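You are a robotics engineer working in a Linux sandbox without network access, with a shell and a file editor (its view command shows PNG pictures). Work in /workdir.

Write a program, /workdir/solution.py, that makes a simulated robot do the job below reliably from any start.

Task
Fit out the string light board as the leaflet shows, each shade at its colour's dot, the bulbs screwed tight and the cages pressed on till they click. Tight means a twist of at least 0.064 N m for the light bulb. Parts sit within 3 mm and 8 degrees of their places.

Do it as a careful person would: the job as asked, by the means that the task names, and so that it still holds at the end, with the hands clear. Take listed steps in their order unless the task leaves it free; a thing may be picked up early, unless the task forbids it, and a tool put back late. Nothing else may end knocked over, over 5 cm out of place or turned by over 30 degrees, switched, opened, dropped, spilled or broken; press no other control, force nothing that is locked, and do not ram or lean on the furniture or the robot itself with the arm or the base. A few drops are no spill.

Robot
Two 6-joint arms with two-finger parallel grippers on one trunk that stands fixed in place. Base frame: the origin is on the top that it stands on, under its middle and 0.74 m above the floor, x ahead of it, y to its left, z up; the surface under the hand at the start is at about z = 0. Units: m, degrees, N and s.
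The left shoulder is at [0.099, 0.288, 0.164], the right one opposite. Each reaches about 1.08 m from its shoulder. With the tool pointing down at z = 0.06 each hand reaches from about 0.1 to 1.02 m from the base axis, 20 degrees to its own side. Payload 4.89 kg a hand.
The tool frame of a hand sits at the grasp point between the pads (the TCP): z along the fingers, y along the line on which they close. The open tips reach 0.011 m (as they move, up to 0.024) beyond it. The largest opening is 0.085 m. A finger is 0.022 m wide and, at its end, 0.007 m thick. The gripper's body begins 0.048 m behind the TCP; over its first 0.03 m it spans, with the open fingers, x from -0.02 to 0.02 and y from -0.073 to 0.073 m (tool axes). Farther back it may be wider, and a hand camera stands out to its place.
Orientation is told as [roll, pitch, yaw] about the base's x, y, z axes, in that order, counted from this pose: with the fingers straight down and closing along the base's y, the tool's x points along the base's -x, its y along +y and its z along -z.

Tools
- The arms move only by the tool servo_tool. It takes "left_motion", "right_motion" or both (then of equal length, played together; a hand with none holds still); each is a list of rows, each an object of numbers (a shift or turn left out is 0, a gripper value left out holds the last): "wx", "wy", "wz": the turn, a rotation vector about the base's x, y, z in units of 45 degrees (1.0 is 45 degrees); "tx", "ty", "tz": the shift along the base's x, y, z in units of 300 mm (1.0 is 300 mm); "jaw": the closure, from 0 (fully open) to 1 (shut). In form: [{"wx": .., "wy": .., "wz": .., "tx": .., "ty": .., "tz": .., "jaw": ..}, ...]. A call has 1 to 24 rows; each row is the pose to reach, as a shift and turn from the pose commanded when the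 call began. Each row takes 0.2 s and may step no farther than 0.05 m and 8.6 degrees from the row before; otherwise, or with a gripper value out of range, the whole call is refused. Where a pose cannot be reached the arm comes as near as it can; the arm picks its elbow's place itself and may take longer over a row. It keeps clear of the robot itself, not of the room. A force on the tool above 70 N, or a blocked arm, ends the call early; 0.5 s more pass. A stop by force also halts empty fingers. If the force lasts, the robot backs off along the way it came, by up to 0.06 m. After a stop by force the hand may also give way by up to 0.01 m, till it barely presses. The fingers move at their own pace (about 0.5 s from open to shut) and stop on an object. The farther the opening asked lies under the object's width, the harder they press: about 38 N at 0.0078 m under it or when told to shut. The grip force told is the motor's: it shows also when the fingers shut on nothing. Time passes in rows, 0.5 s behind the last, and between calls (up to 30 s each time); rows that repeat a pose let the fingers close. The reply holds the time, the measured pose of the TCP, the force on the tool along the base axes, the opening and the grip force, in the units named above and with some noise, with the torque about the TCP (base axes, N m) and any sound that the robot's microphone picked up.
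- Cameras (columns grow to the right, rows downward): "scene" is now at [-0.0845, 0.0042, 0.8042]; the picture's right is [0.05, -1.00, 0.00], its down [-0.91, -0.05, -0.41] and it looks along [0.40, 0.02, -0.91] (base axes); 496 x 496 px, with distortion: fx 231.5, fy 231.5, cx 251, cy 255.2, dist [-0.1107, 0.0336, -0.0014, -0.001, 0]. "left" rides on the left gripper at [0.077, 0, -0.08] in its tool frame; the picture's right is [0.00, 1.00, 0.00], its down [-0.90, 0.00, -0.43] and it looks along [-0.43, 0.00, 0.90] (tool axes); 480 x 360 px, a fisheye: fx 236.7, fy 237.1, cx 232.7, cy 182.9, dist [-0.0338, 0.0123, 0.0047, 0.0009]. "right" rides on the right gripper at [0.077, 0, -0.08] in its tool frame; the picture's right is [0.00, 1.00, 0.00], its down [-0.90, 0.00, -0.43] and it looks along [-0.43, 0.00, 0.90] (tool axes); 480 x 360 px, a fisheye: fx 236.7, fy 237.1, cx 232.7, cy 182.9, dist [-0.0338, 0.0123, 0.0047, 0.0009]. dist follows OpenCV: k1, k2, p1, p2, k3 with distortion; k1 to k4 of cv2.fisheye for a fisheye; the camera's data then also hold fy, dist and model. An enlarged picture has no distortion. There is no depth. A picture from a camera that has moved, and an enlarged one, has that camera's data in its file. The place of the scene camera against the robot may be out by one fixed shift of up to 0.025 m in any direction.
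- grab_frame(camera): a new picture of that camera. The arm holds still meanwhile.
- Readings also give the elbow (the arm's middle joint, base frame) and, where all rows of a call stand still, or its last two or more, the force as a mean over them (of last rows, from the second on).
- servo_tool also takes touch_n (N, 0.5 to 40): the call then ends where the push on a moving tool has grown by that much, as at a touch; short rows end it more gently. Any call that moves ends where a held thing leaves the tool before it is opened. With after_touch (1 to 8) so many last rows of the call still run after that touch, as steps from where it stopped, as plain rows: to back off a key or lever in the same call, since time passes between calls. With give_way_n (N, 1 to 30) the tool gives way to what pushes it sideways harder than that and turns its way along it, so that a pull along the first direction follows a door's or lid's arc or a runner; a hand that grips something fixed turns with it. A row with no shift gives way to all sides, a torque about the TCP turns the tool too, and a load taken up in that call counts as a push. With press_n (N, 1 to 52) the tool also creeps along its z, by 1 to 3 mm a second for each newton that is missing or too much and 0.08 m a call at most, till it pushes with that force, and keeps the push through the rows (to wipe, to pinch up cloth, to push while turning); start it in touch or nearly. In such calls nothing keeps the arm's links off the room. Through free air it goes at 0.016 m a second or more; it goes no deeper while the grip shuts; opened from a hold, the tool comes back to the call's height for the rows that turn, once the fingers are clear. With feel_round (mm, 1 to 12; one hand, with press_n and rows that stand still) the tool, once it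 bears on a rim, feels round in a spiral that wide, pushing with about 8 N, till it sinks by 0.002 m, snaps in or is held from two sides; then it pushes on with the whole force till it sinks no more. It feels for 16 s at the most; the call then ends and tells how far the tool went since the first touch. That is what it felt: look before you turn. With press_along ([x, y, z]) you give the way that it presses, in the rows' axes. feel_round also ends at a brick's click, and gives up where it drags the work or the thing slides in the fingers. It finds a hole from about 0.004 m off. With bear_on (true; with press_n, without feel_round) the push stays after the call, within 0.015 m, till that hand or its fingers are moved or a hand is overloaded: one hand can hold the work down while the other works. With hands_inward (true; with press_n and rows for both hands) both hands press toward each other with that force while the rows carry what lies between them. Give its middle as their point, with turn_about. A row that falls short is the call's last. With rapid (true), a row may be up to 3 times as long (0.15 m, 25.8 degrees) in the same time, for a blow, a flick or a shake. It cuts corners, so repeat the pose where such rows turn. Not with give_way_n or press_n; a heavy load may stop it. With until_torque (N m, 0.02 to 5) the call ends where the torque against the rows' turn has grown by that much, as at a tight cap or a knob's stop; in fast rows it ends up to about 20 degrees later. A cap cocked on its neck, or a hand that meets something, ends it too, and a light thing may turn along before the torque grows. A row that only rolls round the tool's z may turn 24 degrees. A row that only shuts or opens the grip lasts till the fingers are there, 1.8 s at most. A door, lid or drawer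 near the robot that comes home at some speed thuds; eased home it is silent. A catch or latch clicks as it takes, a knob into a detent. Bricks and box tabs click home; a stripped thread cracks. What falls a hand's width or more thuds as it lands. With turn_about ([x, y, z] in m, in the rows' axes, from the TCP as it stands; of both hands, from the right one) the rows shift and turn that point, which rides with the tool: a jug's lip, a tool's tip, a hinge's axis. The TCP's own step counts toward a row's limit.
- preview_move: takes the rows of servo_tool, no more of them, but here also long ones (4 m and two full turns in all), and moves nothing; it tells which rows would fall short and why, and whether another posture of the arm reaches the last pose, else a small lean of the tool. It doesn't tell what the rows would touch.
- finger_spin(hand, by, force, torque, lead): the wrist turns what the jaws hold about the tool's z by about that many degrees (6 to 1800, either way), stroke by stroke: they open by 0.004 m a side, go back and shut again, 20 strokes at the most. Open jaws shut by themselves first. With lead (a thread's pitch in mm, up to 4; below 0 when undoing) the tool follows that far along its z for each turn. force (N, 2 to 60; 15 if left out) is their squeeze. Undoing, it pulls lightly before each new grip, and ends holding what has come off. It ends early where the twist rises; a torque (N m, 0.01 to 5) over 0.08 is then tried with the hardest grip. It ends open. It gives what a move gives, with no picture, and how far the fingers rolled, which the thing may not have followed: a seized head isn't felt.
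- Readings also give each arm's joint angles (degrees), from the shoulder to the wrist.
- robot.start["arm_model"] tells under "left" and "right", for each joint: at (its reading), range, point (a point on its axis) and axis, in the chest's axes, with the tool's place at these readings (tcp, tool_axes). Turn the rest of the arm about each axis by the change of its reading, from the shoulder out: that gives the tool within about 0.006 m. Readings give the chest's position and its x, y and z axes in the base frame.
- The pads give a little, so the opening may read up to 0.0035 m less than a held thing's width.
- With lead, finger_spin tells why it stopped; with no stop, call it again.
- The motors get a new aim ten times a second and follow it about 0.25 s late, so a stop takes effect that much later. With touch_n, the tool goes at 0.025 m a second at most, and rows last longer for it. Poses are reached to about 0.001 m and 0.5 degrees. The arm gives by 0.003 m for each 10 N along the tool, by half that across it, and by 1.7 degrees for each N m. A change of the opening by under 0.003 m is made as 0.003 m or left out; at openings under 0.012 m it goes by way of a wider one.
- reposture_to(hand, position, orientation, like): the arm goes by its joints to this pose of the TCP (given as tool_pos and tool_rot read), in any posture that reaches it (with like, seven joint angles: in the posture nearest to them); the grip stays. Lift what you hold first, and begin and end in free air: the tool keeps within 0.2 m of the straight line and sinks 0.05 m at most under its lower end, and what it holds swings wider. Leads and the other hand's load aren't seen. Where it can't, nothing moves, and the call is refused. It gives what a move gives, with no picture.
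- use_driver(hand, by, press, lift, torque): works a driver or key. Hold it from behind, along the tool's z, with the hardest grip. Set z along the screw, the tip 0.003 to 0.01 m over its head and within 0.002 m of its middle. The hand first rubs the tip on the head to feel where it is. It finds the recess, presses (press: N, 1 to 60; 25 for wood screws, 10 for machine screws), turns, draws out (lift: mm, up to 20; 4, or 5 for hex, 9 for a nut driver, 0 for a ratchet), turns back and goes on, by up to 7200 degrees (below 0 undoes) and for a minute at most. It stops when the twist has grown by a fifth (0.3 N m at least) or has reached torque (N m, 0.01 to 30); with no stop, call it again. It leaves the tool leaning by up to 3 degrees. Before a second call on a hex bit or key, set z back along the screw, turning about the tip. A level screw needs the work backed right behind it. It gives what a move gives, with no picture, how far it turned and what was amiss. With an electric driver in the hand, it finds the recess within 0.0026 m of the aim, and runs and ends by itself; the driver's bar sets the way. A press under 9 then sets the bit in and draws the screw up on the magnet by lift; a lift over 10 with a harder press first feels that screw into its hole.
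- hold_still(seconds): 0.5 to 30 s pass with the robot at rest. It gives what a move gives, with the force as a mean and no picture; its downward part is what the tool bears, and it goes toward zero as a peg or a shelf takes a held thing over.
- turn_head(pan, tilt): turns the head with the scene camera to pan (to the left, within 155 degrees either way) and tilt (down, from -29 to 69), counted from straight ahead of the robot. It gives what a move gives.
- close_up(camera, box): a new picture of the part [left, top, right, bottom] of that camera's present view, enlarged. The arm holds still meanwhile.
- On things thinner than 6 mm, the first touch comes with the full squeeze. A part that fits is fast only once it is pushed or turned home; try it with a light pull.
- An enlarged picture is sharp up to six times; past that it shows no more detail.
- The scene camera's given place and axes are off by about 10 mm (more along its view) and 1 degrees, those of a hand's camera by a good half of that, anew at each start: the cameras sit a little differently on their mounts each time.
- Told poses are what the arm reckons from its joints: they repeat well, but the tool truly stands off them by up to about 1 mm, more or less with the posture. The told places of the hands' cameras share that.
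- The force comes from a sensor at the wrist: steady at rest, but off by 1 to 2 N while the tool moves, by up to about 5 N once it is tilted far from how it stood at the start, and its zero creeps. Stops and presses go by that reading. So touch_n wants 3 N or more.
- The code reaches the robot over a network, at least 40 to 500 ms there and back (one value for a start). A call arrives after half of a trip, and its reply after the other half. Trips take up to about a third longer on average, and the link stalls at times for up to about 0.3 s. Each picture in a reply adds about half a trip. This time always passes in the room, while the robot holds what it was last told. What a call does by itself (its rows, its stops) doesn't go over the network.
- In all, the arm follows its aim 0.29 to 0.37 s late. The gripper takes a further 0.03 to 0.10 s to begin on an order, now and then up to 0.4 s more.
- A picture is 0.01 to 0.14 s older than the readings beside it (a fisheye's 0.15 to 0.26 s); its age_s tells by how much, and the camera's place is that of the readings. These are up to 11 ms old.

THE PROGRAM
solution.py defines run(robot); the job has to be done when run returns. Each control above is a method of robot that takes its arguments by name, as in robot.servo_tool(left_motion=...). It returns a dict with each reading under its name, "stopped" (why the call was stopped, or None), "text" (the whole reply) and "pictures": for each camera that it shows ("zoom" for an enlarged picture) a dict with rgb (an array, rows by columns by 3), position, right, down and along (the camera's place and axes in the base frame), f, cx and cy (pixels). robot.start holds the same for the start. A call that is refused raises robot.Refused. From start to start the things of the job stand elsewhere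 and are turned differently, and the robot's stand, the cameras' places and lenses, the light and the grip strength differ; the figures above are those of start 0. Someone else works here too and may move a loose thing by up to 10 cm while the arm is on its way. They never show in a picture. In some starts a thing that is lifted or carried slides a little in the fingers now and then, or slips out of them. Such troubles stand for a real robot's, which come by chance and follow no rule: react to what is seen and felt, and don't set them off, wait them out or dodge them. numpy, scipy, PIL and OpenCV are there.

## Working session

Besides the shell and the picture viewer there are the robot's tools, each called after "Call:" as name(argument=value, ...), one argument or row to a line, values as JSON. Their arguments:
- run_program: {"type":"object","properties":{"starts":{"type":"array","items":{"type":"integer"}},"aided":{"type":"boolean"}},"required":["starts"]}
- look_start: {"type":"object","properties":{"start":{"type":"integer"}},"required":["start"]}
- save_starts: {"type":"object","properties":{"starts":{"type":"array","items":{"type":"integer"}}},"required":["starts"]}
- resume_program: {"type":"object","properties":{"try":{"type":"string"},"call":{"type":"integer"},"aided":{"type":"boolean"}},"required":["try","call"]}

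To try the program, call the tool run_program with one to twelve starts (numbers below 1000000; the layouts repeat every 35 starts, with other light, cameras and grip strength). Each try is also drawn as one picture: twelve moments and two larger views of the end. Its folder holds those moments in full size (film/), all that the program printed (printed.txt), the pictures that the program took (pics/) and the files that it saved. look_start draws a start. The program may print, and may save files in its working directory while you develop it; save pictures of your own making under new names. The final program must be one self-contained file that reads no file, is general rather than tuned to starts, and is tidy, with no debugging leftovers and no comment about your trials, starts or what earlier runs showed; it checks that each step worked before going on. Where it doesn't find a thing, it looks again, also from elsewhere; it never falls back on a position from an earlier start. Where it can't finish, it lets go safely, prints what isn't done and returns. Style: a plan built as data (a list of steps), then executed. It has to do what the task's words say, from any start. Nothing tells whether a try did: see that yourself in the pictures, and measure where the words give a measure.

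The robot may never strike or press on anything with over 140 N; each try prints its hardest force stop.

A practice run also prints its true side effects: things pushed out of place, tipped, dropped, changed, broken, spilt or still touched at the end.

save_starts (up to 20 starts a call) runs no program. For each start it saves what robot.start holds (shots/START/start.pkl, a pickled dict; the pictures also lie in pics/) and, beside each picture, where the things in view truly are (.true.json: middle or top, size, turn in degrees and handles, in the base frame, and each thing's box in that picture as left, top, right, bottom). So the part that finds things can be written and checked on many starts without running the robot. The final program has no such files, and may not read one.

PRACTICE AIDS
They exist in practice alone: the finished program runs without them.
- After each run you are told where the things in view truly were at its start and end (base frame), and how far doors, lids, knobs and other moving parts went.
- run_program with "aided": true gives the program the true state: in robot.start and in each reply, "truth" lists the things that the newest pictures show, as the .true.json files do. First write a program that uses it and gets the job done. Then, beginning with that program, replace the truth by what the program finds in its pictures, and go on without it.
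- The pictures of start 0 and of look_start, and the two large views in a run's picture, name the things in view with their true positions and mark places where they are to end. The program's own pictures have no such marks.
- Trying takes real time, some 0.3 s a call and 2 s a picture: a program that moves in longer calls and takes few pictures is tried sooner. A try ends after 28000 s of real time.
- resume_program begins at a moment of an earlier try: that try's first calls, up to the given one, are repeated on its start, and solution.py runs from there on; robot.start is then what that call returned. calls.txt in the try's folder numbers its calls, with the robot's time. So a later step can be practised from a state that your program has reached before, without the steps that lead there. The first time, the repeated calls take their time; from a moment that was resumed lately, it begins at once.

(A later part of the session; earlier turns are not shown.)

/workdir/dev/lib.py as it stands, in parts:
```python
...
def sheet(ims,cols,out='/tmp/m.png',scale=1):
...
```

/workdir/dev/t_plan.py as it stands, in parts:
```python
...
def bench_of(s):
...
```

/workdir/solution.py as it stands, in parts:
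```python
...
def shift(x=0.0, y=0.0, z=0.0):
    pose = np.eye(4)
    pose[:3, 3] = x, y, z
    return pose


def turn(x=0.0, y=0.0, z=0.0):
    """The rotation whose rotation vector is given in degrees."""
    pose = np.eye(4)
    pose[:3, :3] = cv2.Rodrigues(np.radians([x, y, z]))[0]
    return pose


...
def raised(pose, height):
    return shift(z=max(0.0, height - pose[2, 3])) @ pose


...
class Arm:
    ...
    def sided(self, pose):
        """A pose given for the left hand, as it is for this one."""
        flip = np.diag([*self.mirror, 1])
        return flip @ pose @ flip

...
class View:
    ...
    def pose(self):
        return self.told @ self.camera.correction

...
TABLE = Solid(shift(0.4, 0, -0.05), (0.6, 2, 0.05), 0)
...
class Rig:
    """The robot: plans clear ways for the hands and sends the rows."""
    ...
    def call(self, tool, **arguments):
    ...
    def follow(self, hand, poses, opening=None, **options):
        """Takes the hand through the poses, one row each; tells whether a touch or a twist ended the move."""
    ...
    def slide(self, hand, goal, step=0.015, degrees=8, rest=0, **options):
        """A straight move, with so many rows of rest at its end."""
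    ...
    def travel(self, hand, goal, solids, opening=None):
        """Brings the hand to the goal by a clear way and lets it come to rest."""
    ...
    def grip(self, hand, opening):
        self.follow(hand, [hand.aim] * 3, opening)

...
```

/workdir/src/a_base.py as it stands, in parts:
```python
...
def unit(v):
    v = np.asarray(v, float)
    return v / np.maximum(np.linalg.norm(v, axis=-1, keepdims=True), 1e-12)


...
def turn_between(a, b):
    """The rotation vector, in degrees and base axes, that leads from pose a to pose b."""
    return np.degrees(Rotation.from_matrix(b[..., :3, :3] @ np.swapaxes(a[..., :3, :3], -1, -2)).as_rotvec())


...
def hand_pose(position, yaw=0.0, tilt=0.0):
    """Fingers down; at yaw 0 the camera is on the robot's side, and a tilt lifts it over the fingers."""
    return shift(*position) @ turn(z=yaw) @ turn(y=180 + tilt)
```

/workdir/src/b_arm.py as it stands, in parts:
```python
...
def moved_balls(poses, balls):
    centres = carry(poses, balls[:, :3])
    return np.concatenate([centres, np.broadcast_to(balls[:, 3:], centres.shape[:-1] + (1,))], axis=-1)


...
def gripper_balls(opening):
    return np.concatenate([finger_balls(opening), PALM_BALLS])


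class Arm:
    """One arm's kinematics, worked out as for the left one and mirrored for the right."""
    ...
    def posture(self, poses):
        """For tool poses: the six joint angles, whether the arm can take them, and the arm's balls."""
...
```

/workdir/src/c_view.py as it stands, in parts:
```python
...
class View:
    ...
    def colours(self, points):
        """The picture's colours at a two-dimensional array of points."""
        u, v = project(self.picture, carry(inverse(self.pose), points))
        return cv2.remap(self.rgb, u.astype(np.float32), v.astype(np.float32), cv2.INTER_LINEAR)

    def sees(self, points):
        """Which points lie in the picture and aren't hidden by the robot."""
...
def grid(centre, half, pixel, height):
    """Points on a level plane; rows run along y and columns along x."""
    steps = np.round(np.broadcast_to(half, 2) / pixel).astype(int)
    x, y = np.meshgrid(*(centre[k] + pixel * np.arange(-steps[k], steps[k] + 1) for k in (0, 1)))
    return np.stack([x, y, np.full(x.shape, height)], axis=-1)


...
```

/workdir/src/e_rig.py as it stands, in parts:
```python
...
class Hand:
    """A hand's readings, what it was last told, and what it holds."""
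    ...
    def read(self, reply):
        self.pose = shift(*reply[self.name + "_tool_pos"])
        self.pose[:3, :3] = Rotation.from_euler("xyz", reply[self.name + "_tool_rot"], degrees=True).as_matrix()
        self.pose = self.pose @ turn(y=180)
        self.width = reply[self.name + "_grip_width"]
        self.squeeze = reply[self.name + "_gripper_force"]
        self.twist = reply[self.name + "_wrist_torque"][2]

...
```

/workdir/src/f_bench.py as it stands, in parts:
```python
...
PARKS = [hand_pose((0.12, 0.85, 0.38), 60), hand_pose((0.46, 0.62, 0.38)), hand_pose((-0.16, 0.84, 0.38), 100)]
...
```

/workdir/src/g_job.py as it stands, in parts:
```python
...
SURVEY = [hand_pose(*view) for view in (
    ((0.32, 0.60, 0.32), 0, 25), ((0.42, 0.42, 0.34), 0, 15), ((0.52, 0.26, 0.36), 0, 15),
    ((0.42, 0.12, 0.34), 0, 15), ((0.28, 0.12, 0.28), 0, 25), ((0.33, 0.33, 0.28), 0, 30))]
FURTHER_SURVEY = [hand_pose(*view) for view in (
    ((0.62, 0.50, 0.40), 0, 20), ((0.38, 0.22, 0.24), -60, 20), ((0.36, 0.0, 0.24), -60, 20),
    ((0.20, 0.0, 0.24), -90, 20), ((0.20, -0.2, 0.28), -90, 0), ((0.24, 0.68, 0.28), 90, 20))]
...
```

```bash
cd /workdir; grep -E "close_on" -A5 runs/013_start0/log.txt | grep -E "w3[0-9]" | cut -c1-110 | head -40; grep -n -E "blocked|limit" -B4 runs/013_start0/log.txt | cut -c1-170 | head -30
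```

```text
  69  126.1        . L 3r (232.2,102.6,24.3) (-0,0,-172) w34.3 g0.4 F(-0.2,0.1,0.3) Tz0.020   
  70  127.6      . L 4r (231.9,102.8,69.7) (-0,0,-172) w34.3 g0.0 F(0.0,-0.2,-0.7) Tz0.010   
  71  133.2    . L 24r (328.7,212.3,99.4) (-0,-0,-22) w34.3 g0.1 F(-0.3,0.2,-0.3) Tz0.020   
 109  209.9        . L 3r (199.0,176.5,24.3) (-0,0,60) w34.3 g0.7 F(0.1,0.4,0.1) Tz0.030   
 110  211.2      . L 3r (198.3,176.7,68.9) (-0,0,60) w34.3 g0.1 F(-0.5,0.5,-0.4) Tz0.010   
 111  215.2    . L 16r (341.1,226.0,92.8) (-0,1,-1) w34.3 g0.2 F(-0.5,0.2,0.0) Tz0.040   
 148  288.9        . L 3r (194.4,177.5,24.1) (0,-0,60) w34.7 g0.8 F(0.1,0.2,-0.2) Tz0.010   
 149  290.4      . L 4r (194.2,177.5,69.0) (-0,-0,60) w34.7 g0.9 F(-0.3,0.2,0.0) Tz-0.020   
 150  294.4    . L 16r (340.9,225.5,93.0) (-0,-0,-1) w34.3 g0.1 F(-0.3,0.1,0.0) Tz0.010   
 188  368.7        . L 3r (235.1,108.7,24.7) (0,-0,60) w34.7 g1.1 F(-0.6,0.0,-0.4) Tz0.020   
 189  370.2      . L 4r (235.1,109.0,69.4) (0,-0,60) w34.3 g0.1 F(-0.4,-0.3,-0.6) Tz0.000   
 190  374.4    . L 17r (340.7,225.4,93.7) (0,-0,-1) w34.3 g0.1 F(-0.9,0.3,-0.2) Tz0.040   
 228  448.9        . L 3r (236.8,107.3,24.8) (0,-0,60) w34.7 g0.9 F(-0.6,0.1,0.2) Tz0.020   
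 229  450.4      . L 4r (236.7,107.4,69.5) (0,-0,60) w34.3 g0.0 F(-0.4,-0.2,-0.3) Tz-0.010   
 230  454.4    . L 16r (338.9,146.9,93.5) (0,-0,-1) w34.3 g0.0 F(-0.2,0.2,0.0) Tz0.020   
 268  529.1        . L 3r (231.9,112.3,24.5) (-0,-0,60) w34.3 g0.4 F(-1.0,0.2,2.3) Tz0.040   
 269  530.6      . L 4r (231.4,112.7,69.8) (-0,-0,60) w34.3 g1.5 F(-0.6,-0.1,-0.4) Tz-0.010   
 309  610.5        . L 3r (227.6,113.8,24.5) (0,0,60) w33.9 g0.1 F(-1.1,0.8,-0.2) Tz0.000   
 310  612.0      . L 4r (227.6,113.9,69.5) (-0,0,60) w34.3 g0.0 F(-0.8,0.2,-0.5) Tz-0.020   
 311  616.0    . L 16r (339.6,147.5,93.2) (-0,-0,-1) w33.9 g0.0 F(-0.8,0.0,0.1) Tz0.010   
 350  692.0        . L 3r (227.2,113.7,24.1) (-0,0,60) w33.9 g0.0 F(-0.8,-0.2,0.0) Tz0.010   
 351  693.3      . L 3r (227.2,113.7,69.2) (-0,0,60) w33.9 g0.0 F(-0.5,-0.1,0.3) Tz-0.020   
 352  697.7    . L 18r (337.5,69.4,93.0) (-0,0,-1) w33.9 g0.0 F(-0.5,0.0,0.2) Tz0.000   
 390  774.3        . L 3r (226.7,114.4,24.7) (0,0,60) w33.9 g0.1 F(-1.0,-0.7,0.4) Tz0.000   
 391  775.9      . L 4r (226.5,114.3,69.8) (0,0,60) w33.9 g0.0 F(-0.8,0.0,-0.4) Tz-0.010   
 392  780.2    . L 18r (338.3,69.8,93.8) (-0,0,-1) w33.9 g0.1 F(-0.9,0.1,0.6) Tz0.000   
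 430  856.7        . L 3r (227.0,114.2,24.3) (0,0,60) w33.9 g0.0 F(-1.2,0.2,0.3) Tz0.010   
 431  858.3      . L 4r (226.8,114.5,69.6) (-0,0,60) w33.9 g0.1 F(-1.0,0.5,-0.4) Tz-0.010   
 432  862.6    . L 18r (339.0,69.3,92.9) (0,-0,-1) w33.9 g0.0 F(-0.9,0.0,0.1) Tz0.010   
 470  940.0        . L 3r (226.7,114.7,24.0) (0,0,60) w33.9 g0.1 F(-1.5,-0.2,0.2) Tz0.030   
 471  941.5      . L 4r (226.5,114.6,69.2) (0,0,60) w33.9 g0.0 F(-0.9,-0.2,-0.7) Tz0.010   
 472  945.8    . L 17r (337.3,-6.6,92.8) (-0,0,-1) w33.9 g0.1 F(-0.7,0.3,-0.3) Tz0.030   
 510 1023.0        . L 3r (226.3,114.7,24.7) (0,0,60) w33.9 g0.1 F(-0.8,0.3,-0.1) Tz0.010   
 511 1024.5      . L 4r (226.0,115.1,69.8) (0,0,60) w33.9 g0.0 F(-0.6,-0.1,-0.3) Tz0.000   
 512 1028.7    . L 17r (336.8,-8.2,94.0) (-0,0,-1) w33.9 g0.2 F(-1.5,-0.3,-0.2) Tz0.010   
 550 1104.7        . L 3r (225.9,114.8,24.1) (-0,-0,60) w33.9 g0.0 F(-0.1,-0.5,-0.1) Tz0.010   
 551 1106.2      . L 4r (225.6,114.8,69.4) (-0,-0,60) w33.9 g0.1 F(-1.0,-0.2,-0.8) Tz-0.020   
 591 1187.9        . L 3r (225.9,114.8,24.0) (0,-0,60) w33.9 g0.1 F(-0.5,0.0,-0.3) Tz0.020   
 592 1189.4      . L 4r (225.8,114.9,69.1) (0,-0,60) w33.9 g0.1 F(-0.2,-0.3,-0.7) Tz-0.010   
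 593 1194.2    . L 20r (335.5,-84.1,92.7) (0,-0,-1) w33.9 g0.1 F(-1.0,0.0,-0.2) Tz0.010   
224- 172  325.0        . R 6r (520.0,-260.1,359.6) (0,15,-0) w85.1 g0.0 F(0.1,0.0,0.1) Tz0.000   
225- 174  327.2        . R 6r (419.5,-120.3,340.1) (0,15,-0) w85.1 g0.0 F(0.5,0.0,0.5) Tz0.030   
226- 176  329.3        . R 6r (280.0,-119.3,280.3) (-0,25,-0) w85.1 g0.0 F(0.4,-0.1,0.8) Tz0.020   
227- 178  331.6        . R 7r (330.1,-330.7,279.7) (0,30,0) w85.1 g0.0 F(0.6,0.1,0.7) Tz0.040   
228: 180  350.3        . R 10r (554.3,-461.8,375.5) (-0,22,-1) w85.1 g0.1 F(1.2,-0.3,-0.6) Tz-0.010  stopped in row 8 (right hand): the force on the tool passed its limit
229: 180  350.3        SETBACK stopped in row 8 (right hand): the force on the tool passed its limit at 70 N (the readings are from after the stop); the commanded pose is
--
269- 212  405.0        . R 6r (520.3,-260.0,359.8) (-0,15,0) w85.1 g0.1 F(-0.3,-0.2,0.6) Tz0.010   
270- 214  407.1        . R 6r (420.1,-120.3,340.3) (0,15,0) w85.1 g0.0 F(0.8,-0.6,0.5) Tz0.000   
271- 216  409.2        . R 6r (280.2,-120.0,279.6) (-0,25,-0) w85.1 g0.2 F(1.0,0.0,0.3) Tz0.020   
272- 218  411.6        . R 7r (329.7,-329.3,280.0) (0,30,0) w85.1 g0.0 F(0.6,0.4,0.0) Tz0.050   
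273: 220  430.6        . R 10r (541.5,-462.2,375.5) (-0,23,-1) w85.1 g0.2 F(0.4,0.3,0.2) Tz0.040  stopped in row 8 (right hand): the arm was blocked; the commanded pose 
274: 220  430.6        SETBACK stopped in row 8 (right hand): the arm was blocked; the commanded pose is now the measured one
--
315- 252  485.1        . R 6r (519.3,-259.7,359.8) (-0,15,0) w85.1 g0.0 F(-0.1,-0.4,0.3) Tz-0.010   
316- 254  487.3        . R 6r (420.1,-120.4,340.0) (0,15,0) w85.1 g0.0 F(0.4,-0.2,0.1) Tz0.000   
317- 256  489.4        . R 6r (280.2,-120.1,279.3) (0,25,-0) w85.1 g0.1 F(0.3,-0.4,0.8) Tz-0.010   
318- 258  491.8        . R 7r (330.1,-330.1,280.7) (0,30,0) w85.1 g0.0 F(0.5,0.5,0.1) Tz0.020   
319: 260  510.8        . R 10r (553.7,-461.9,378.8) (0,23,-1) w85.1 g0.1 F(0.3,-0.1,0.0) Tz0.010  stopped in row 8 (right hand): the arm was blocked; the commanded pose 
320: 260  510.8        SETBACK stopped in row 8 (right hand): the arm was blocked; the commanded pose is now the measured one
--
361- 293  566.9        . R 6r (520.5,-259.1,359.7) (-0,15,0) w85.1 g0.0 F(-0.1,0.7,0.3) Tz0.050   
362- 295  569.0        . R 6r (419.3,-120.5,340.5) (0,15,-0) w85.1 g0.1 F(0.0,0.5,0.7) Tz0.010   
363- 297  571.2        . R 6r (280.2,-120.4,279.3) (0,25,0) w85.1 g0.1 F(0.6,-0.2,0.4) Tz0.020   
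364- 299  573.5        . R 7r (329.8,-330.3,280.5) (0,30,0) w85.1 g0.1 F(-0.2,-0.1,0.4) Tz0.040   
365: 301  592.4        . R 10r (540.3,-460.5,376.6) (0,23,-0) w85.1 g0.2 F(0.5,-0.1,0.4) Tz0.020  stopped in row 8 (right hand): the arm was blocked (hand on something  
366: 301  592.4        SETBACK stopped in row 8 (right hand): the arm was blocked (hand on something outside); the commanded pose is now the measured one
--
406- 333  646.9        . R 6r (519.8,-259.6,359.9) (0,15,0) w85.1 g0.1 F(-0.1,0.4,-0.5) Tz0.030   
407- 335  649.0        . R 6r (419.2,-120.5,340.7) (0,15,-0) w85.1 g0.0 F(0.4,0.1,1.0) Tz0.030   
```

```bash
cd /workdir; grep -n -i "ring" dev/exp008.py | head -20; ls runs; for r in 005 008 009; do echo == $r; head -c 2500 runs/${r}_start0/log.txt | cut -c1-200; done
```

```text
92:        b.move(h,Q+0.06*Z,touch_n=4,step=0.005); b.settle(); b.zoom_at(h,Q+0.05*Z,0.09); T('sealing ring')
93:        b.move(h,jaw=0.45,hold=3); b.move(h,Q+0.11*Z); b.settle(); b.zoom_at(h,Q+0.05*Z,0.09); T('sealing ring')
002_start1
003_start0
004_start0
005_start0
006_start0
006_start14
006_start2
006_start6
007_start0
008_start0
008_start2
009_start0
010_start0
010_start1
010_start10
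010_start11
010_start2
010_start3
010_start4
010_start5
010_start6
010_start7
010_start8
010_start9
011_start2
012_start2
013_start0
013_start2
== 005
== 008
move left [0.529 0.418 0.36 ] -> [0.5288, 0.4179, 0.3594] [0.1, 0.0, -0.1] F [-0.1, -0.1, -0.3] T [0.01, -0.02, 0.0] w 0.0851 0.0  [] t 1.3
move left [0.4 0.6 0.4] -> [0.3998, 0.5999, 0.4] [-0.1, 0.0, -0.1] F [-0.3, -0.5, 0.2] T [0.09, -0.06, 0.02] w 0.0851 0.2  [] t 3.2
move right [ 0.4 -0.1  0.3] -> [0.3996, -0.0998, 0.2999] [0.0, -0.2, -0.1] F [-0.5, -0.3, 0.3] T [0.07, -0.07, -0.02] w 0.0851 0.0  [] t 4.9
move right [0.233  0.1015 0.1   ] -> [0.2325, 0.1016, 0.1001] [-0.2, -0.2, -0.1] F [-0.4, 0.0, 1.1] T [0.0, -0.05, 0.01] w 0.0511 0.0  [] t 7.2
move right [0.233  0.1015 0.0245] -> [0.2327, 0.1017, 0.0248] [0.0, -0.1, 0.0] F [-0.1, 0.3, 0.7] T [-0.04, -0.03, 0.03] w 0.0511 0.2  [] t 9.1
move right [0.233  0.1015 0.0245] -> [0.2326, 0.1016, 0.0246] [0.1, -0.1, 0.0] F [-0.6, 0.1, 0.7] T [0.0, -0.09, 0.01] w 0.0343 0.7  [] t 10.8
move right [0.233  0.1015 0.1   ] -> [0.233, 0.1018, 0.1001] [0.1, -0.1, -0.1] F [-0.7, -0.3, 0.5] T [0.07, -0.11, -0.01] w 0.0343 0.9  [] t 12.8
move right [ 0.3365 -0.0077  0.1   ] -> [0.3371, -0.0074, 0.0998] [0.2, 0.0, 0.0] F [-0.6, 0.7, 0.8] T [-0.11, -0.09, 0.0] w 0.0343 0.8  [] t 15.1
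zoom [152, 143, 310, 301] 2.63 times; it has an f, cx and cy of its own
move right [ 0.3365 -0.0077  0.06  ] -> [0.3367, -0.0071, 0.0604] [0.1, -0.1, 0.0] F [0.1, -0.2, 0.6] T [0.02, 0.0, 0.0] w 0.0339 0.1  [] t 18.9
zoom [142, 155, 320, 333] 2.14 times; it has an f, cx and cy of its own
   TRUTH [('sealing ring', [0.337, -0.007, 0.049], 0, -71.0)]
move right [ 0.3365 -0.0077  0.06  ] -> [0.3368, -0.0071, 0.0604] [0.1, -0.1, 0.0] F [-0.1, -0.2, 0.6] T [0.02, -0.01, 0.0] w 0.0473 0.1  [] t 22.0
move right [ 0.3365 -0.0077  0.11  ] -> [0.3367, -0.0076, 0.1105] [0.1, -0.1, 0.0] F [-0.2, 0.6, -0.3] T [-0.07, -0.02, -0.02] w 0.0473 0.0  [] t 23.1
zoom [166, 130, 298, 263] 3.37 times; it has an f, cx and cy of its own
   TRUTH [('sealing ring', [0.337, -0.007, 0.049], 0, -71.0)]
move right [0.199  0.1735 0.1   ] -> [0.1988, 0.1737, 0.0999] [-0.1, -0.2, 0.0] F [-0.3, -0.5, 0.8] T [0.08, -0.03, 0.0] w 0.0511 0.0  [] t 26.4
move right [0.199  0.1735 0.0245] -> [0.199, 0.1739, 0.0243] [0.0, -0.1, -0.1] F [0.1, 0.9, 0.6] T [-0.14, 0.02, 0.01] w 0.0511 0.1  [] t 28.3
move right [0.199  0.1735 0.0245] -> [0.199, 0.1738, 0.0246] [0.0, -0.1, 0.0] F [-0.1, 0.5, 0.4] T [-0.07, -0.02, 0.0] w 0.0311 1.4  [] t 30.6
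move right [0.199  0.1735 0.1   ] -> [0.1992, 0.174, 0.0999] [0.0, -0.1, 0.0] F [-1.0, 0.2, 0.1] T [-0.01, -0.16, -0.02] w 0.0308 0.0  [] t 32.5
mov
== 009
move right [ 0.4 -0.1  0.3] -> [0.3996, -0.1001, 0.301] [0.1, -0.2, -0.9] F [0.2, 0.2, 0.3] T [-0.04, 0.04, -0.02] w 0.0497 0.0  [] t 162.1
move right [ 0.4  -0.45  0.3 ] -> [0.3992, -0.4491, 0.3004] [0.2, -0.3, -0.8] F [-0.1, 0.4, 0.8] T [-0.08, 0.04, -0.02] w 0.0497 0.1  [] t 164.4
move left [0.4 0.4 0.3] -> [0.3995, 0.3992, 0.2996] [0.4, 0.2, -0.1] F [0.3, 0.2, 0.0] T [-0.04, 0.02, 0.03] w 0.0851 0.1  [] t 166.1
move left [0.315  0.3345 0.19  ] -> [0.315, 0.3347, 0.1895] [0.3, 0.1, -0.1] F [-0.3, 0.0, 0.1] T [0.03, -0.06, 0.03] w 0.0724 0.2  [] t 167.6
move left [0.315  0.3345 0.13  ] -> [0.3148, 0.3349, 0.1305] [0.2, 0.2, -0.1] F [-0.4, 0.3, 0.3] T [-0.04, -0.08, 0.03] w 0.0724 0.0  [] t 168.7
   TRUTH [('light board', [0.339, 0.055, 0.031], 0, -92.0), ('blue shade', [0.336, -0.009, 0.062], 0, 45.0), ('light bulb', [0.337, -0.009, 0.08], 0, -33.0)]
move left [0.315  0.3345 0.06  ] -> [0.3153, 0.3348, 0.0604] [0.2, 0.2, -0.1] F [-0.2, -0.1, -0.2] T [0.03, -0.04, 0.03] w 0.0724 0.1  [] t 171.8
move left [0.315  0.3345 0.06  ] -> [0.3153, 0.3348, 0.0605] [0.2, 0.1, -0.1] F [-0.3, -0.3, -0.2] T [0.07, -0.07, 0.02] w 0.0508 22.1  [] t 173.5
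   TRUTH [('light board', [0.339, 0.055, 0.031], 0, -92.0), ('blue shade', [0.336, -0.009, 0.062], 0, 45.0), ('light bulb', [0.337, -0.009, 0.08], 0, -33.0)]
move left [0.315  0.3345 0.19  ] -> [0.3148, 0.3347, 0.1903] [0.2, 0.2, -0.1] F [-0.1, 0.5, -0.5] T [-0.06, -0.04, 0.01] w 0.0508 21.6  [] t 176.7
move left [ 0.3365 -0.0077  0.19  ] -> [0.3362, -0.0076, 0.19] [0.3, 0.0, -0.1] F [0.2, 0.6, -0.9] T [-0.07, 0.01, 0.02] w 0.0508 21.8  [] t 179.8
   TRUTH [('light board', [0.339, 0.055, 0.031], 0, -92.0), ('blue shade', [0.336, -0.009, 0.062], 0, 45.0), ('bulb cage', [0.335, -0.008, 0.168], 0, -86.0), ('light bulb', [0.337, -0.009, 0.08], 0, -
move left [ 0.3365 -0.0077  0.145 ] -> [0.3362, -0.0076, 0.1446] [0.0, 0.1, -0.1] F [-0.1, -0.1, -0.1] T [0.02, -0.05, 0.03] w 0.0508 21.9  [] t 182.8
   TRUTH [('light board', [0.339, 0.055, 0.031], 0, -92.0), ('blue shade', [0.336, -0.009, 0.062], 0, 45.0), ('bulb cage', [0.335, -0.009, 0.123], 0, -86.0), ('light bulb', [0.337, -0.009, 0.08], 0, -
move left [ 0.3365 -0.0077  0.1   ] -> [0.3364, -0.0081, 0.118] [-0.2, 0.1, -0.1] F [-0.3, -0.2, 1.2] T [0.02, -0.09, 0.02] w 0.0508 22.0 stopped in row 8 (left hand): the force on the tool changed by
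   TRUTH [('light board', [0.339, 0.055, 0.031], 0, -92.0), ('blue shade', [0.336, -0.009, 0.062], 0, 45.head: cannot open 'runs/005_start0/log.txt' for reading: No such file or directory
```

```bash
cd /workdir; grep -E "right \[0\.(199|233|103|14)" runs/008_start0/log.txt runs/008_start2/log.txt runs/009_start0/log.txt | cut -c1-170 | head; ls runs/008_start0/pics runs/008_start2/pics | grep png | tr '\n' ' '; cat tools/mont.py; ls runs/013_start0/ov | head -8; grep -n "w 0.0[23]" runs/008_start2/log.txt | cut -c1-150 | head -20
```

```text
runs/008_start0/log.txt:move right [0.233  0.1015 0.1   ] -> [0.2325, 0.1016, 0.1001] [-0.2, -0.2, -0.1] F [-0.4, 0.0, 1.1] T [0.0, -0.05, 0.01] w 0.0511 0.0  [] t 7.2
runs/008_start0/log.txt:move right [0.233  0.1015 0.0245] -> [0.2327, 0.1017, 0.0248] [0.0, -0.1, 0.0] F [-0.1, 0.3, 0.7] T [-0.04, -0.03, 0.03] w 0.0511 0.2  [] t 9.1
runs/008_start0/log.txt:move right [0.233  0.1015 0.0245] -> [0.2326, 0.1016, 0.0246] [0.1, -0.1, 0.0] F [-0.6, 0.1, 0.7] T [0.0, -0.09, 0.01] w 0.0343 0.7  [] t 10.8
runs/008_start0/log.txt:move right [0.233  0.1015 0.1   ] -> [0.233, 0.1018, 0.1001] [0.1, -0.1, -0.1] F [-0.7, -0.3, 0.5] T [0.07, -0.11, -0.01] w 0.0343 0.9  [] t 12.8
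runs/008_start0/log.txt:move right [0.199  0.1735 0.1   ] -> [0.1988, 0.1737, 0.0999] [-0.1, -0.2, 0.0] F [-0.3, -0.5, 0.8] T [0.08, -0.03, 0.0] w 0.0511 0.0  [] t 26.4
runs/008_start0/log.txt:move right [0.199  0.1735 0.0245] -> [0.199, 0.1739, 0.0243] [0.0, -0.1, -0.1] F [0.1, 0.9, 0.6] T [-0.14, 0.02, 0.01] w 0.0511 0.1  [] t 28.3
runs/008_start0/log.txt:move right [0.199  0.1735 0.0245] -> [0.199, 0.1738, 0.0246] [0.0, -0.1, 0.0] F [-0.1, 0.5, 0.4] T [-0.07, -0.02, 0.0] w 0.0311 1.4  [] t 30.6
runs/008_start0/log.txt:move right [0.199  0.1735 0.1   ] -> [0.1992, 0.174, 0.0999] [0.0, -0.1, 0.0] F [-1.0, 0.2, 0.1] T [-0.01, -0.16, -0.02] w 0.0308 0.0  [] t 32.5
000_left.png 000_right.png 000_scene.png 012_zoom.png 016_zoom.png 021_zoom.png 030_zoom.png 033_zoom.png 038_zoom.png 047_zoom.png 051_zoom.png 056_zoom.png 068_zoom.png 082_zoom.png 086_zoom.png 092_zoom.png 099_zoom.png 125_zoom.png 133_zoom.png 137_zoom.png 141_zoom.png 145_zoom.png 148_zoom.png 166_zoom.png 000_left.png 000_right.png 000_scene.png 007_left.png 011_left.png 014_left.png 018_left.png 021_left.png 025_left.png 029_zoom.png 033_zoom.png 036_zoom.png 040_zoom.png 043_zoom.png 047_left.png 051_left.png 054_left.png 058_left.png 062_left.png 066_left.png 071_right.png 074_right.png 078_right.png 082_right.png import sys
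from PIL import Image
def mont(files,cols,out,scale=1):
    ims=[Image.open(f).convert('RGB') for f in files]
    if scale!=1: ims=[m.resize((int(m.width*scale),int(m.height*scale)),Image.LANCZOS) for m in ims]
    w=max(m.width for m in ims);h=max(m.height for m in ims)
    rows=(len(ims)+cols-1)//cols
    W=Image.new('RGB',(w*cols,h*rows))
    for i,m in enumerate(ims): W.paste(m,(w*(i%cols),h*(i//cols)))
    W.save(out)
if __name__=='__main__':
    mont(sys.argv[4:],int(sys.argv[1]),sys.argv[3],float(sys.argv[2]))
0065_ring.jpg
0073_ring.jpg
0105_ring.jpg
0112_ring.jpg
0144_ring.jpg
0151_ring.jpg
0184_ring.jpg
0191_ring.jpg
```

View /workdir/runs/013_start0/film.png

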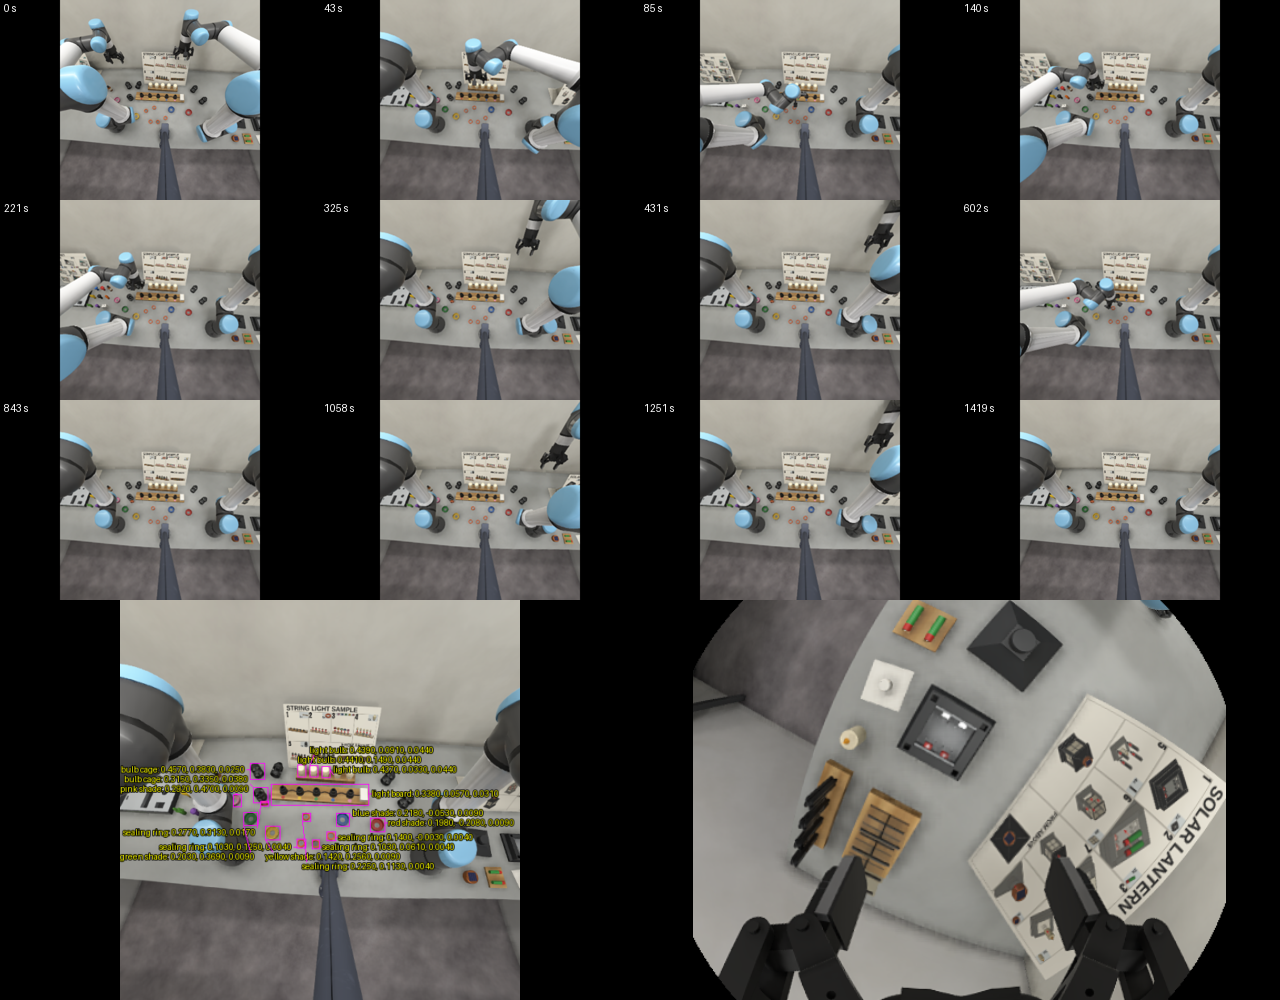

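```bash
cd /workdir; cat > /tmp/t1.py <<'E'
exec(open('dev/t_plan.py').read().split("if __name__")[0])
A=Arm(-1)
def far(p,A=A):
    b=np.concatenate([A.posture(p[None])[2][0],moved_balls(p,gripper_balls(0.085))]); k=(b[:,0]+b[:,3]).argmax(); return b[k,0]+b[k,3],b[k]
print('hit',far(hand_pose((0.5543,-0.4618,0.3755),0,22)),far(hand_pose((0.5415,-0.4622,0.3755),0,23)))
for n,L in (('survey',SURVEY),('further',FURTHER_SURVEY),('park',PARKS)):
    print(n,[round(far(p,Arm(1))[0],3) for p in L])
ims=[]
for s in range(12):
    rig,b,V=bench_of(s)
    st=pickle.load(open(f'shots/{s}/start.pkl','rb'))
    print(s,'board',b.board[:2,3],'leaflet',b.leaflet[:2,3],'%.1f'%turn_between(np.eye(4),b.leaflet)[2],'start far',[round(far(Hand(n,sd,st).pose,Arm(sd))[0],3) for n,sd in (('left',1),('right',-1))])
    pts=grid((0.7,0),(0.2,0.8),0.004,0.0)
    tot,w=0,1e-6
    for v in V:
        sw=unit(v.origin-pts)[...,2]**2*v.sees(pts); tot=tot+sw[...,None]*v.colours(pts); w=w+sw
    m=np.ascontiguousarray((tot/w[...,None]).transpose(1,0,2)[::-1,::-1]*0.7)
    for x in (0.6,0.7,0.8): m[int((0.9-x)/0.004),::4]=(1,0,0)
    ims+=[m]
sheet(ims,3,scale=1)
E
python3 /tmp/t1.py
```

```text
hit (np.float64(0.6879547956066507), array([ 0.645 , -0.4618,  0.5999,  0.043 ])) (np.float64(0.6790569330944042), array([ 0.6361, -0.4622,  0.5983,  0.043 ]))
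survey [np.float64(0.465), np.float64(0.526), np.float64(0.626), np.float64(0.526), np.float64(0.425), np.float64(0.494)]
further [np.float64(0.746), np.float64(0.464), np.float64(0.458), np.float64(0.302), np.float64(0.314), np.float64(0.316)]
park [np.float64(0.261), np.float64(0.503), np.float64(0.236)]
0 board [0.338 0.072] leaflet [0.4932 0.016 ] -3.0 start far [np.float64(0.572), np.float64(0.592)]
1 board [ 0.382 -0.144] leaflet [ 0.5548 -0.1456] 1.0 start far [np.float64(0.689), np.float64(0.536)]
2 board [ 0.37  -0.052] leaflet [ 0.5516 -0.0528] 1.0 start far [np.float64(0.576), np.float64(0.587)]
3 board [ 0.37   -0.0976] leaflet [ 0.5316 -0.0072] 2.0 start far [np.float64(0.636), np.float64(0.633)]
4 board [ 0.3524 -0.0176] leaflet [ 0.5316 -0.0232] -1.0 start far [np.float64(0.561), np.float64(0.6)]
5 board [ 0.382  -0.0896] leaflet [ 0.5492 -0.1832] -1.0 start far [np.float64(0.573), np.float64(0.704)]
6 board [0.3724 0.044 ] leaflet [ 0.55   -0.0192] 1.0 start far [np.float64(0.673), np.float64(0.584)]
7 board [ 0.354  -0.0624] leaflet [ 0.5372 -0.0552] 0.0 start far [np.float64(0.593), np.float64(0.54)]
8 board [ 0.37  -0.112] leaflet [ 0.5556 -0.0352] 1.0 start far [np.float64(0.623), np.float64(0.526)]
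9 board [ 0.366  -0.0624] leaflet [ 0.5412 -0.092 ] -3.0 start far [np.float64(0.553), np.float64(0.569)]
10 board [ 0.322  -0.0048] leaflet [ 0.4996 -0.0168] -4.0 start far [np.float64(0.667), np.float64(0.556)]
11 board [ 0.3604 -0.028 ] leaflet [ 0.5476 -0.044 ] 0.0 start far [np.float64(0.6), np.float64(0.566)]
```

View /tmp/m.png

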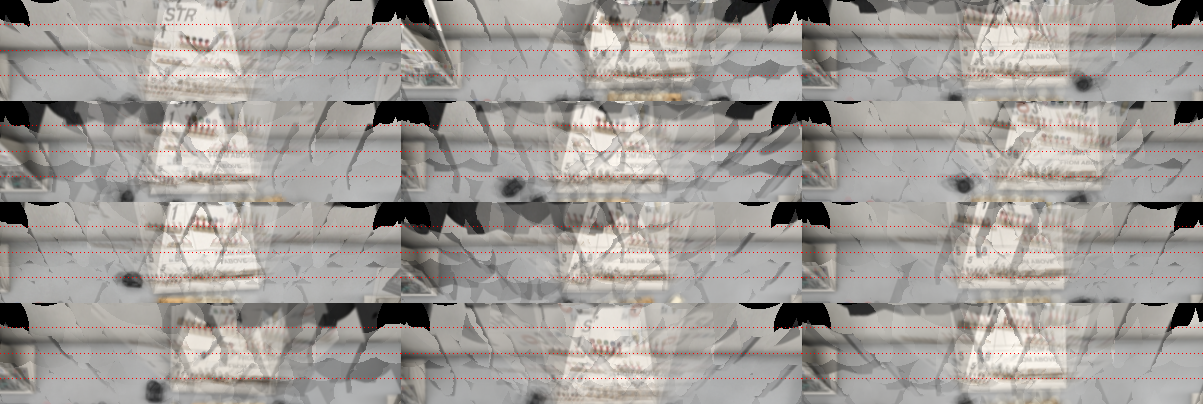

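```bash
cd /workdir; python3 tools/mont.py 3 0.8 /tmp/m.png runs/008_start0/pics/{012,016,030}_zoom.png runs/013_start0/ov/{0065,0151,0271}_ring.jpg 2>&1 | tail -1; ls runs/013_start0/ov | sed -n 9,14p; grep -n "ring" dev/exp008.py | head -3; sed -n 84,95p dev/exp008.py; grep -c . runs/005_start0/printed.txt; grep -n "w 0.0[23]" runs/005_start0/printed.txt | cut -c1-150 | head
```

```text
FileNotFoundError: [Errno 2] No such file or directory: 'runs/013_start0/ov/0271_ring.jpg'
0224_ring.jpg
0231_ring.jpg
0264_ring.jpg
0272_ring.jpg
0305_ring.jpg
0312_ring.jpg
92:        b.move(h,Q+0.06*Z,touch_n=4,step=0.005); b.settle(); b.zoom_at(h,Q+0.05*Z,0.09); T('sealing ring')
93:        b.move(h,jaw=0.45,hold=3); b.move(h,Q+0.11*Z); b.settle(); b.zoom_at(h,Q+0.05*Z,0.09); T('sealing ring')
    Z=np.array([0,0,1.])
    b.move('left',[0.529,0.418,0.36]); b.move('left',[0.4,0.6,0.4])
    b.move(h,[0.4,-0.1,0.3]); 
    for P,j,k in (([0.233,0.1015,0],0.6,0),([0.199,0.1735,0],0.64,1),([0.14,-0.0035,0],0.7,2)):
        P=np.array(P); Q=S-0.078*k*u
        b.move(h,P+0.1*Z,[0,0,0] if k<2 else [0,0,90],jaw=0.4); b.move(h,P+0.0245*Z,step=0.015)
        b.move(h,jaw=j,hold=3); 
        b.move(h,P+0.1*Z,step=0.015); b.move(h,Q+0.1*Z,[0,0,0],step=0.02); b.settle(); b.zoom_at(h,Q+0.07*Z,0.09)
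        b.move(h,Q+0.06*Z,touch_n=4,step=0.005); b.settle(); b.zoom_at(h,Q+0.05*Z,0.09); T('sealing ring')
        b.move(h,jaw=0.45,hold=3); b.move(h,Q+0.11*Z); b.settle(); b.zoom_at(h,Q+0.05*Z,0.09); T('sealing ring')
    P=np.array([0.218,-0.0535,0])
    b.move(h,P+0.11*Z,jaw=0.1); b.move(h,P+0.023*Z,step=0.015); b.move(h,jaw=0.38,hold=3)
22
```

View /tmp/m.png

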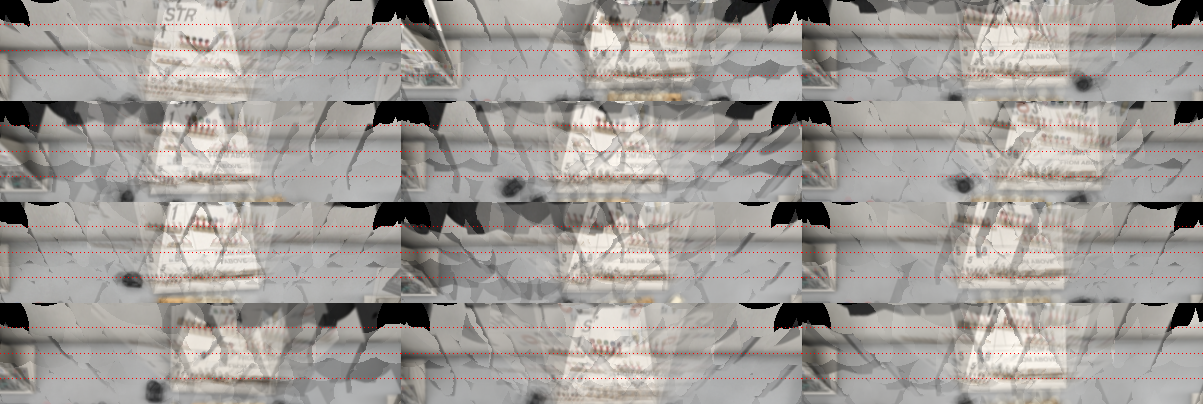

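```bash
cd /workdir; python3 tools/mont.py 3 0.9 /tmp/m.png runs/008_start0/pics/{012,016,030,047,051}_zoom.png runs/013_start0/ov/0272_ring.jpg; grep -n "0.14 " runs/008_start0/log.txt | cut -c1-150 | head -5;  sed -n 28,40p runs/008_start0/log.txt | cut -c1-150
```

```text
30:move right [ 0.14   -0.0035  0.1   ] -> [0.1394, -0.0034, 0.1002] [0.2, 0.1, 90.2] F [-0.2, 0.3, 0.3] T [-0.02, -0.01, -0.02] w 0.0508 0.0  [] t 47
31:move right [ 0.14   -0.0035  0.0245] -> [0.1397, -0.0036, 0.0245] [0.3, 0.2, 90.0] F [-0.3, 0.2, 1.2] T [-0.01, -0.04, -0.01] w 0.0508 0.1  [] t 49
32:move right [ 0.14   -0.0035  0.0245] -> [0.1396, -0.0036, 0.0246] [0.3, 0.2, 90.0] F [-0.4, 0.0, 1.4] T [0.01, -0.05, 0.0] w 0.0262 2.0  [] t 50.9
33:move right [ 0.14   -0.0035  0.1   ] -> [0.1396, -0.0034, 0.1005] [0.3, 0.1, 90.0] F [0.0, 0.3, -0.4] T [-0.03, 0.01, 0.0] w 0.0262 1.9  [] t 52.8
zoom [167, 131, 299, 264] 3.37 times; it has an f, cx and cy of its own
   TRUTH [('sealing ring', [0.337, -0.007, 0.049], 0, -71.0)]
move right [ 0.14   -0.0035  0.1   ] -> [0.1394, -0.0034, 0.1002] [0.2, 0.1, 90.2] F [-0.2, 0.3, 0.3] T [-0.02, -0.01, -0.02] w 0.0508 0.0  [] t 47.2
move right [ 0.14   -0.0035  0.0245] -> [0.1397, -0.0036, 0.0245] [0.3, 0.2, 90.0] F [-0.3, 0.2, 1.2] T [-0.01, -0.04, -0.01] w 0.0508 0.1  [] t 49.1
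move right [ 0.14   -0.0035  0.0245] -> [0.1396, -0.0036, 0.0246] [0.3, 0.2, 90.0] F [-0.4, 0.0, 1.4] T [0.01, -0.05, 0.0] w 0.0262 2.0  [] t 50.9
move right [ 0.14   -0.0035  0.1   ] -> [0.1396, -0.0034, 0.1005] [0.3, 0.1, 90.0] F [0.0, 0.3, -0.4] T [-0.03, 0.01, 0.0] w 0.0262 1.9  [] t 52.8
move right [0.3399 0.1482 0.1   ] -> [0.3401, 0.1482, 0.1002] [-0.1, 0.2, 0.0] F [0.3, 0.8, 0.8] T [-0.11, 0.03, -0.01] w 0.0262 1.4  [] t 56.1
zoom [154, 144, 311, 301] 2.65 times; it has an f, cx and cy of its own
move right [0.3399 0.1482 0.06  ] -> [0.3398, 0.1478, 0.0841] [0.0, 0.1, 0.0] F [0.1, -0.4, 0.1] T [0.06, 0.03, 0.0] w 0.0234 1.7 stopped in row 6 (ri
zoom [158, 141, 310, 294] 2.78 times; it has an f, cx and cy of its own
   TRUTH [('sealing ring', [0.337, -0.007, 0.049], 0, -71.0), ('sealing ring', [0.34, 0.148, 0.064], 4, -158.0)]
move right [0.3398 0.1478 0.0841] -> [0.3399, 0.1477, 0.084] [0.1, 0.1, 0.0] F [-1.0, 0.1, 0.3] T [-0.01, -0.13, 0.04] w 0.0469 0.1  [] t 62.2
move right [0.3399 0.1482 0.11  ] -> [0.3399, 0.149, 0.11] [0.2, 0.1, 0.0] F [-0.1, 1.1, 0.1] T [-0.18, 0.0, -0.03] w 0.0469 0.0  [] t 63.1
```

View /tmp/m.png

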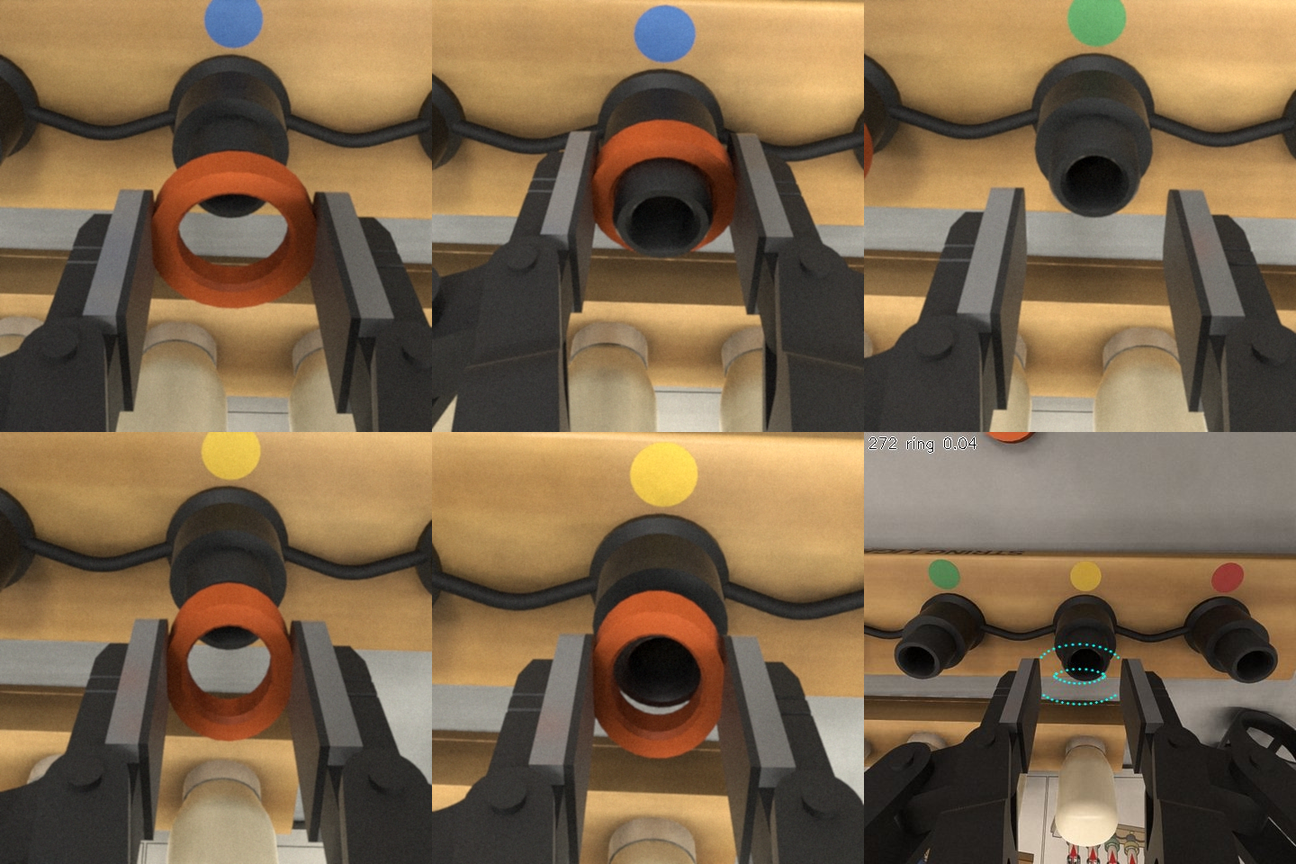

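```bash
cd /workdir; sed -n 40,43p runs/008_start0/log.txt | cut -c1-150; cat > dev/x_ring.py <<'E'

def run(robot):
    rig = Rig(robot); L, R = rig.hands; out = open("log.txt", "w")
    for h in rig.hands: rig.slide(h, raised(h.aim, 0.36), 0.045)
    rings = [np.array(t["centre"]) for t in robot.start["truth"] if "ring" in t["name"]]
    P = max(rings, key=lambda p: p[0] - 0.3 * abs(p[1]) - 5 * max(p[0] - 0.24, 0))
    h, o = (L, R) if P[1] > -0.03 else (R, L)
    rig.travel(o, o.arm.sided(PARKS[0]), [TABLE])
    rig.travel(h, hand_pose((*P[:2], 0.12), 0), [TABLE], 0.052)
    rig.slide(h, hand_pose((*P[:2], 0.06), 0))
    def where():
        rep = rig.call("close_up", camera=h.name, box=[150, 130, 320, 300])
        c = [t for t in rep["truth"] if "ring" in t["name"]]
        return min(c, key=lambda t: np.linalg.norm(np.array(t["centre"])[:2] - h.pose[:2, 3])) if c else None
    for z, w, pace in [(24.5, 34, 15), (24.5, 32, 15), (24.5, 30, 15), (24.5, 28, 15), (24.5, 26, 15), (23.3, 34, 15), (23.3, 32, 15), (23.3, 30, 15), (23.3, 28, 15),
                       (24.5, 32, 2), (24.5, 30, 2), (24.5, 22, 15)]:
        rig.slide(h, hand_pose((*P[:2], 0.045)), opening=0.052)
        rig.slide(h, hand_pose((*P[:2], z / 1000)), 0.01)
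        rig.grip(h, w / 1000); s = [f"z{h.pose[2,3]*1e3:.1f} w{h.width*1e3:.1f} g{h.squeeze:.1f}"]
        rep = rig.call("hold_still", seconds=0.5); s.append(f"{h.squeeze:.1f} Fz{rep[h.name+'_wrist_force'][2]:.1f} | lift")
        rig.slide(h, hand_pose((*P[:2], 0.045)), pace / 1000); s.append(f"{h.squeeze:.1f}")
        for _ in range(3): rig.call("hold_still", seconds=1.0); s.append(f"{h.squeeze:.1f}")
        if h.squeeze > 0.3:
            a = h.aim; rig.follow(h, [a @ turn(z=8 * k) @ shift(z=-0.02 * (k % 2)) for k in (1, 2, 3, 4, 3, 2, 1, 0)]); s.append(f"| shaken {h.squeeze:.1f} w{h.width*1e3:.1f}")
        t = where()
        if t: s.append(f"ring {np.round(np.array(t['centre'])*1e3).astype(int)} tilt {t.get('tilt')}"); P = np.array(t["centre"])
        print(z, w, pace, *s, file=out, flush=True)
        if t and P[2] > 0.01: rig.slide(h, hand_pose((*h.aim[:2, 3], 0.0255)), 0.01)
        rig.grip(h, 0.052)
E
cat src/*.py dev/x_ring.py > solution.py
```

```text
move right [0.3399 0.1482 0.11  ] -> [0.3399, 0.149, 0.11] [0.2, 0.1, 0.0] F [-0.1, 1.1, 0.1] T [-0.18, 0.0, -0.03] w 0.0469 0.0  [] t 63.1
zoom [165, 131, 297, 263] 3.38 times; it has an f, cx and cy of its own
   TRUTH [('sealing ring', [0.337, -0.007, 0.049], 0, -71.0), ('sealing ring', [0.339, 0.147, 0.058], 29, -162.0)]
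move right [ 0.218  -0.0535  0.11  ] -> [0.2173, -0.0533, 0.1098] [0.4, 0.0, 0.0] F [-0.2, 0.3, 0.7] T [-0.04, -0.01, 0.0] w 0.0766 0.0  [] t 66.4
```

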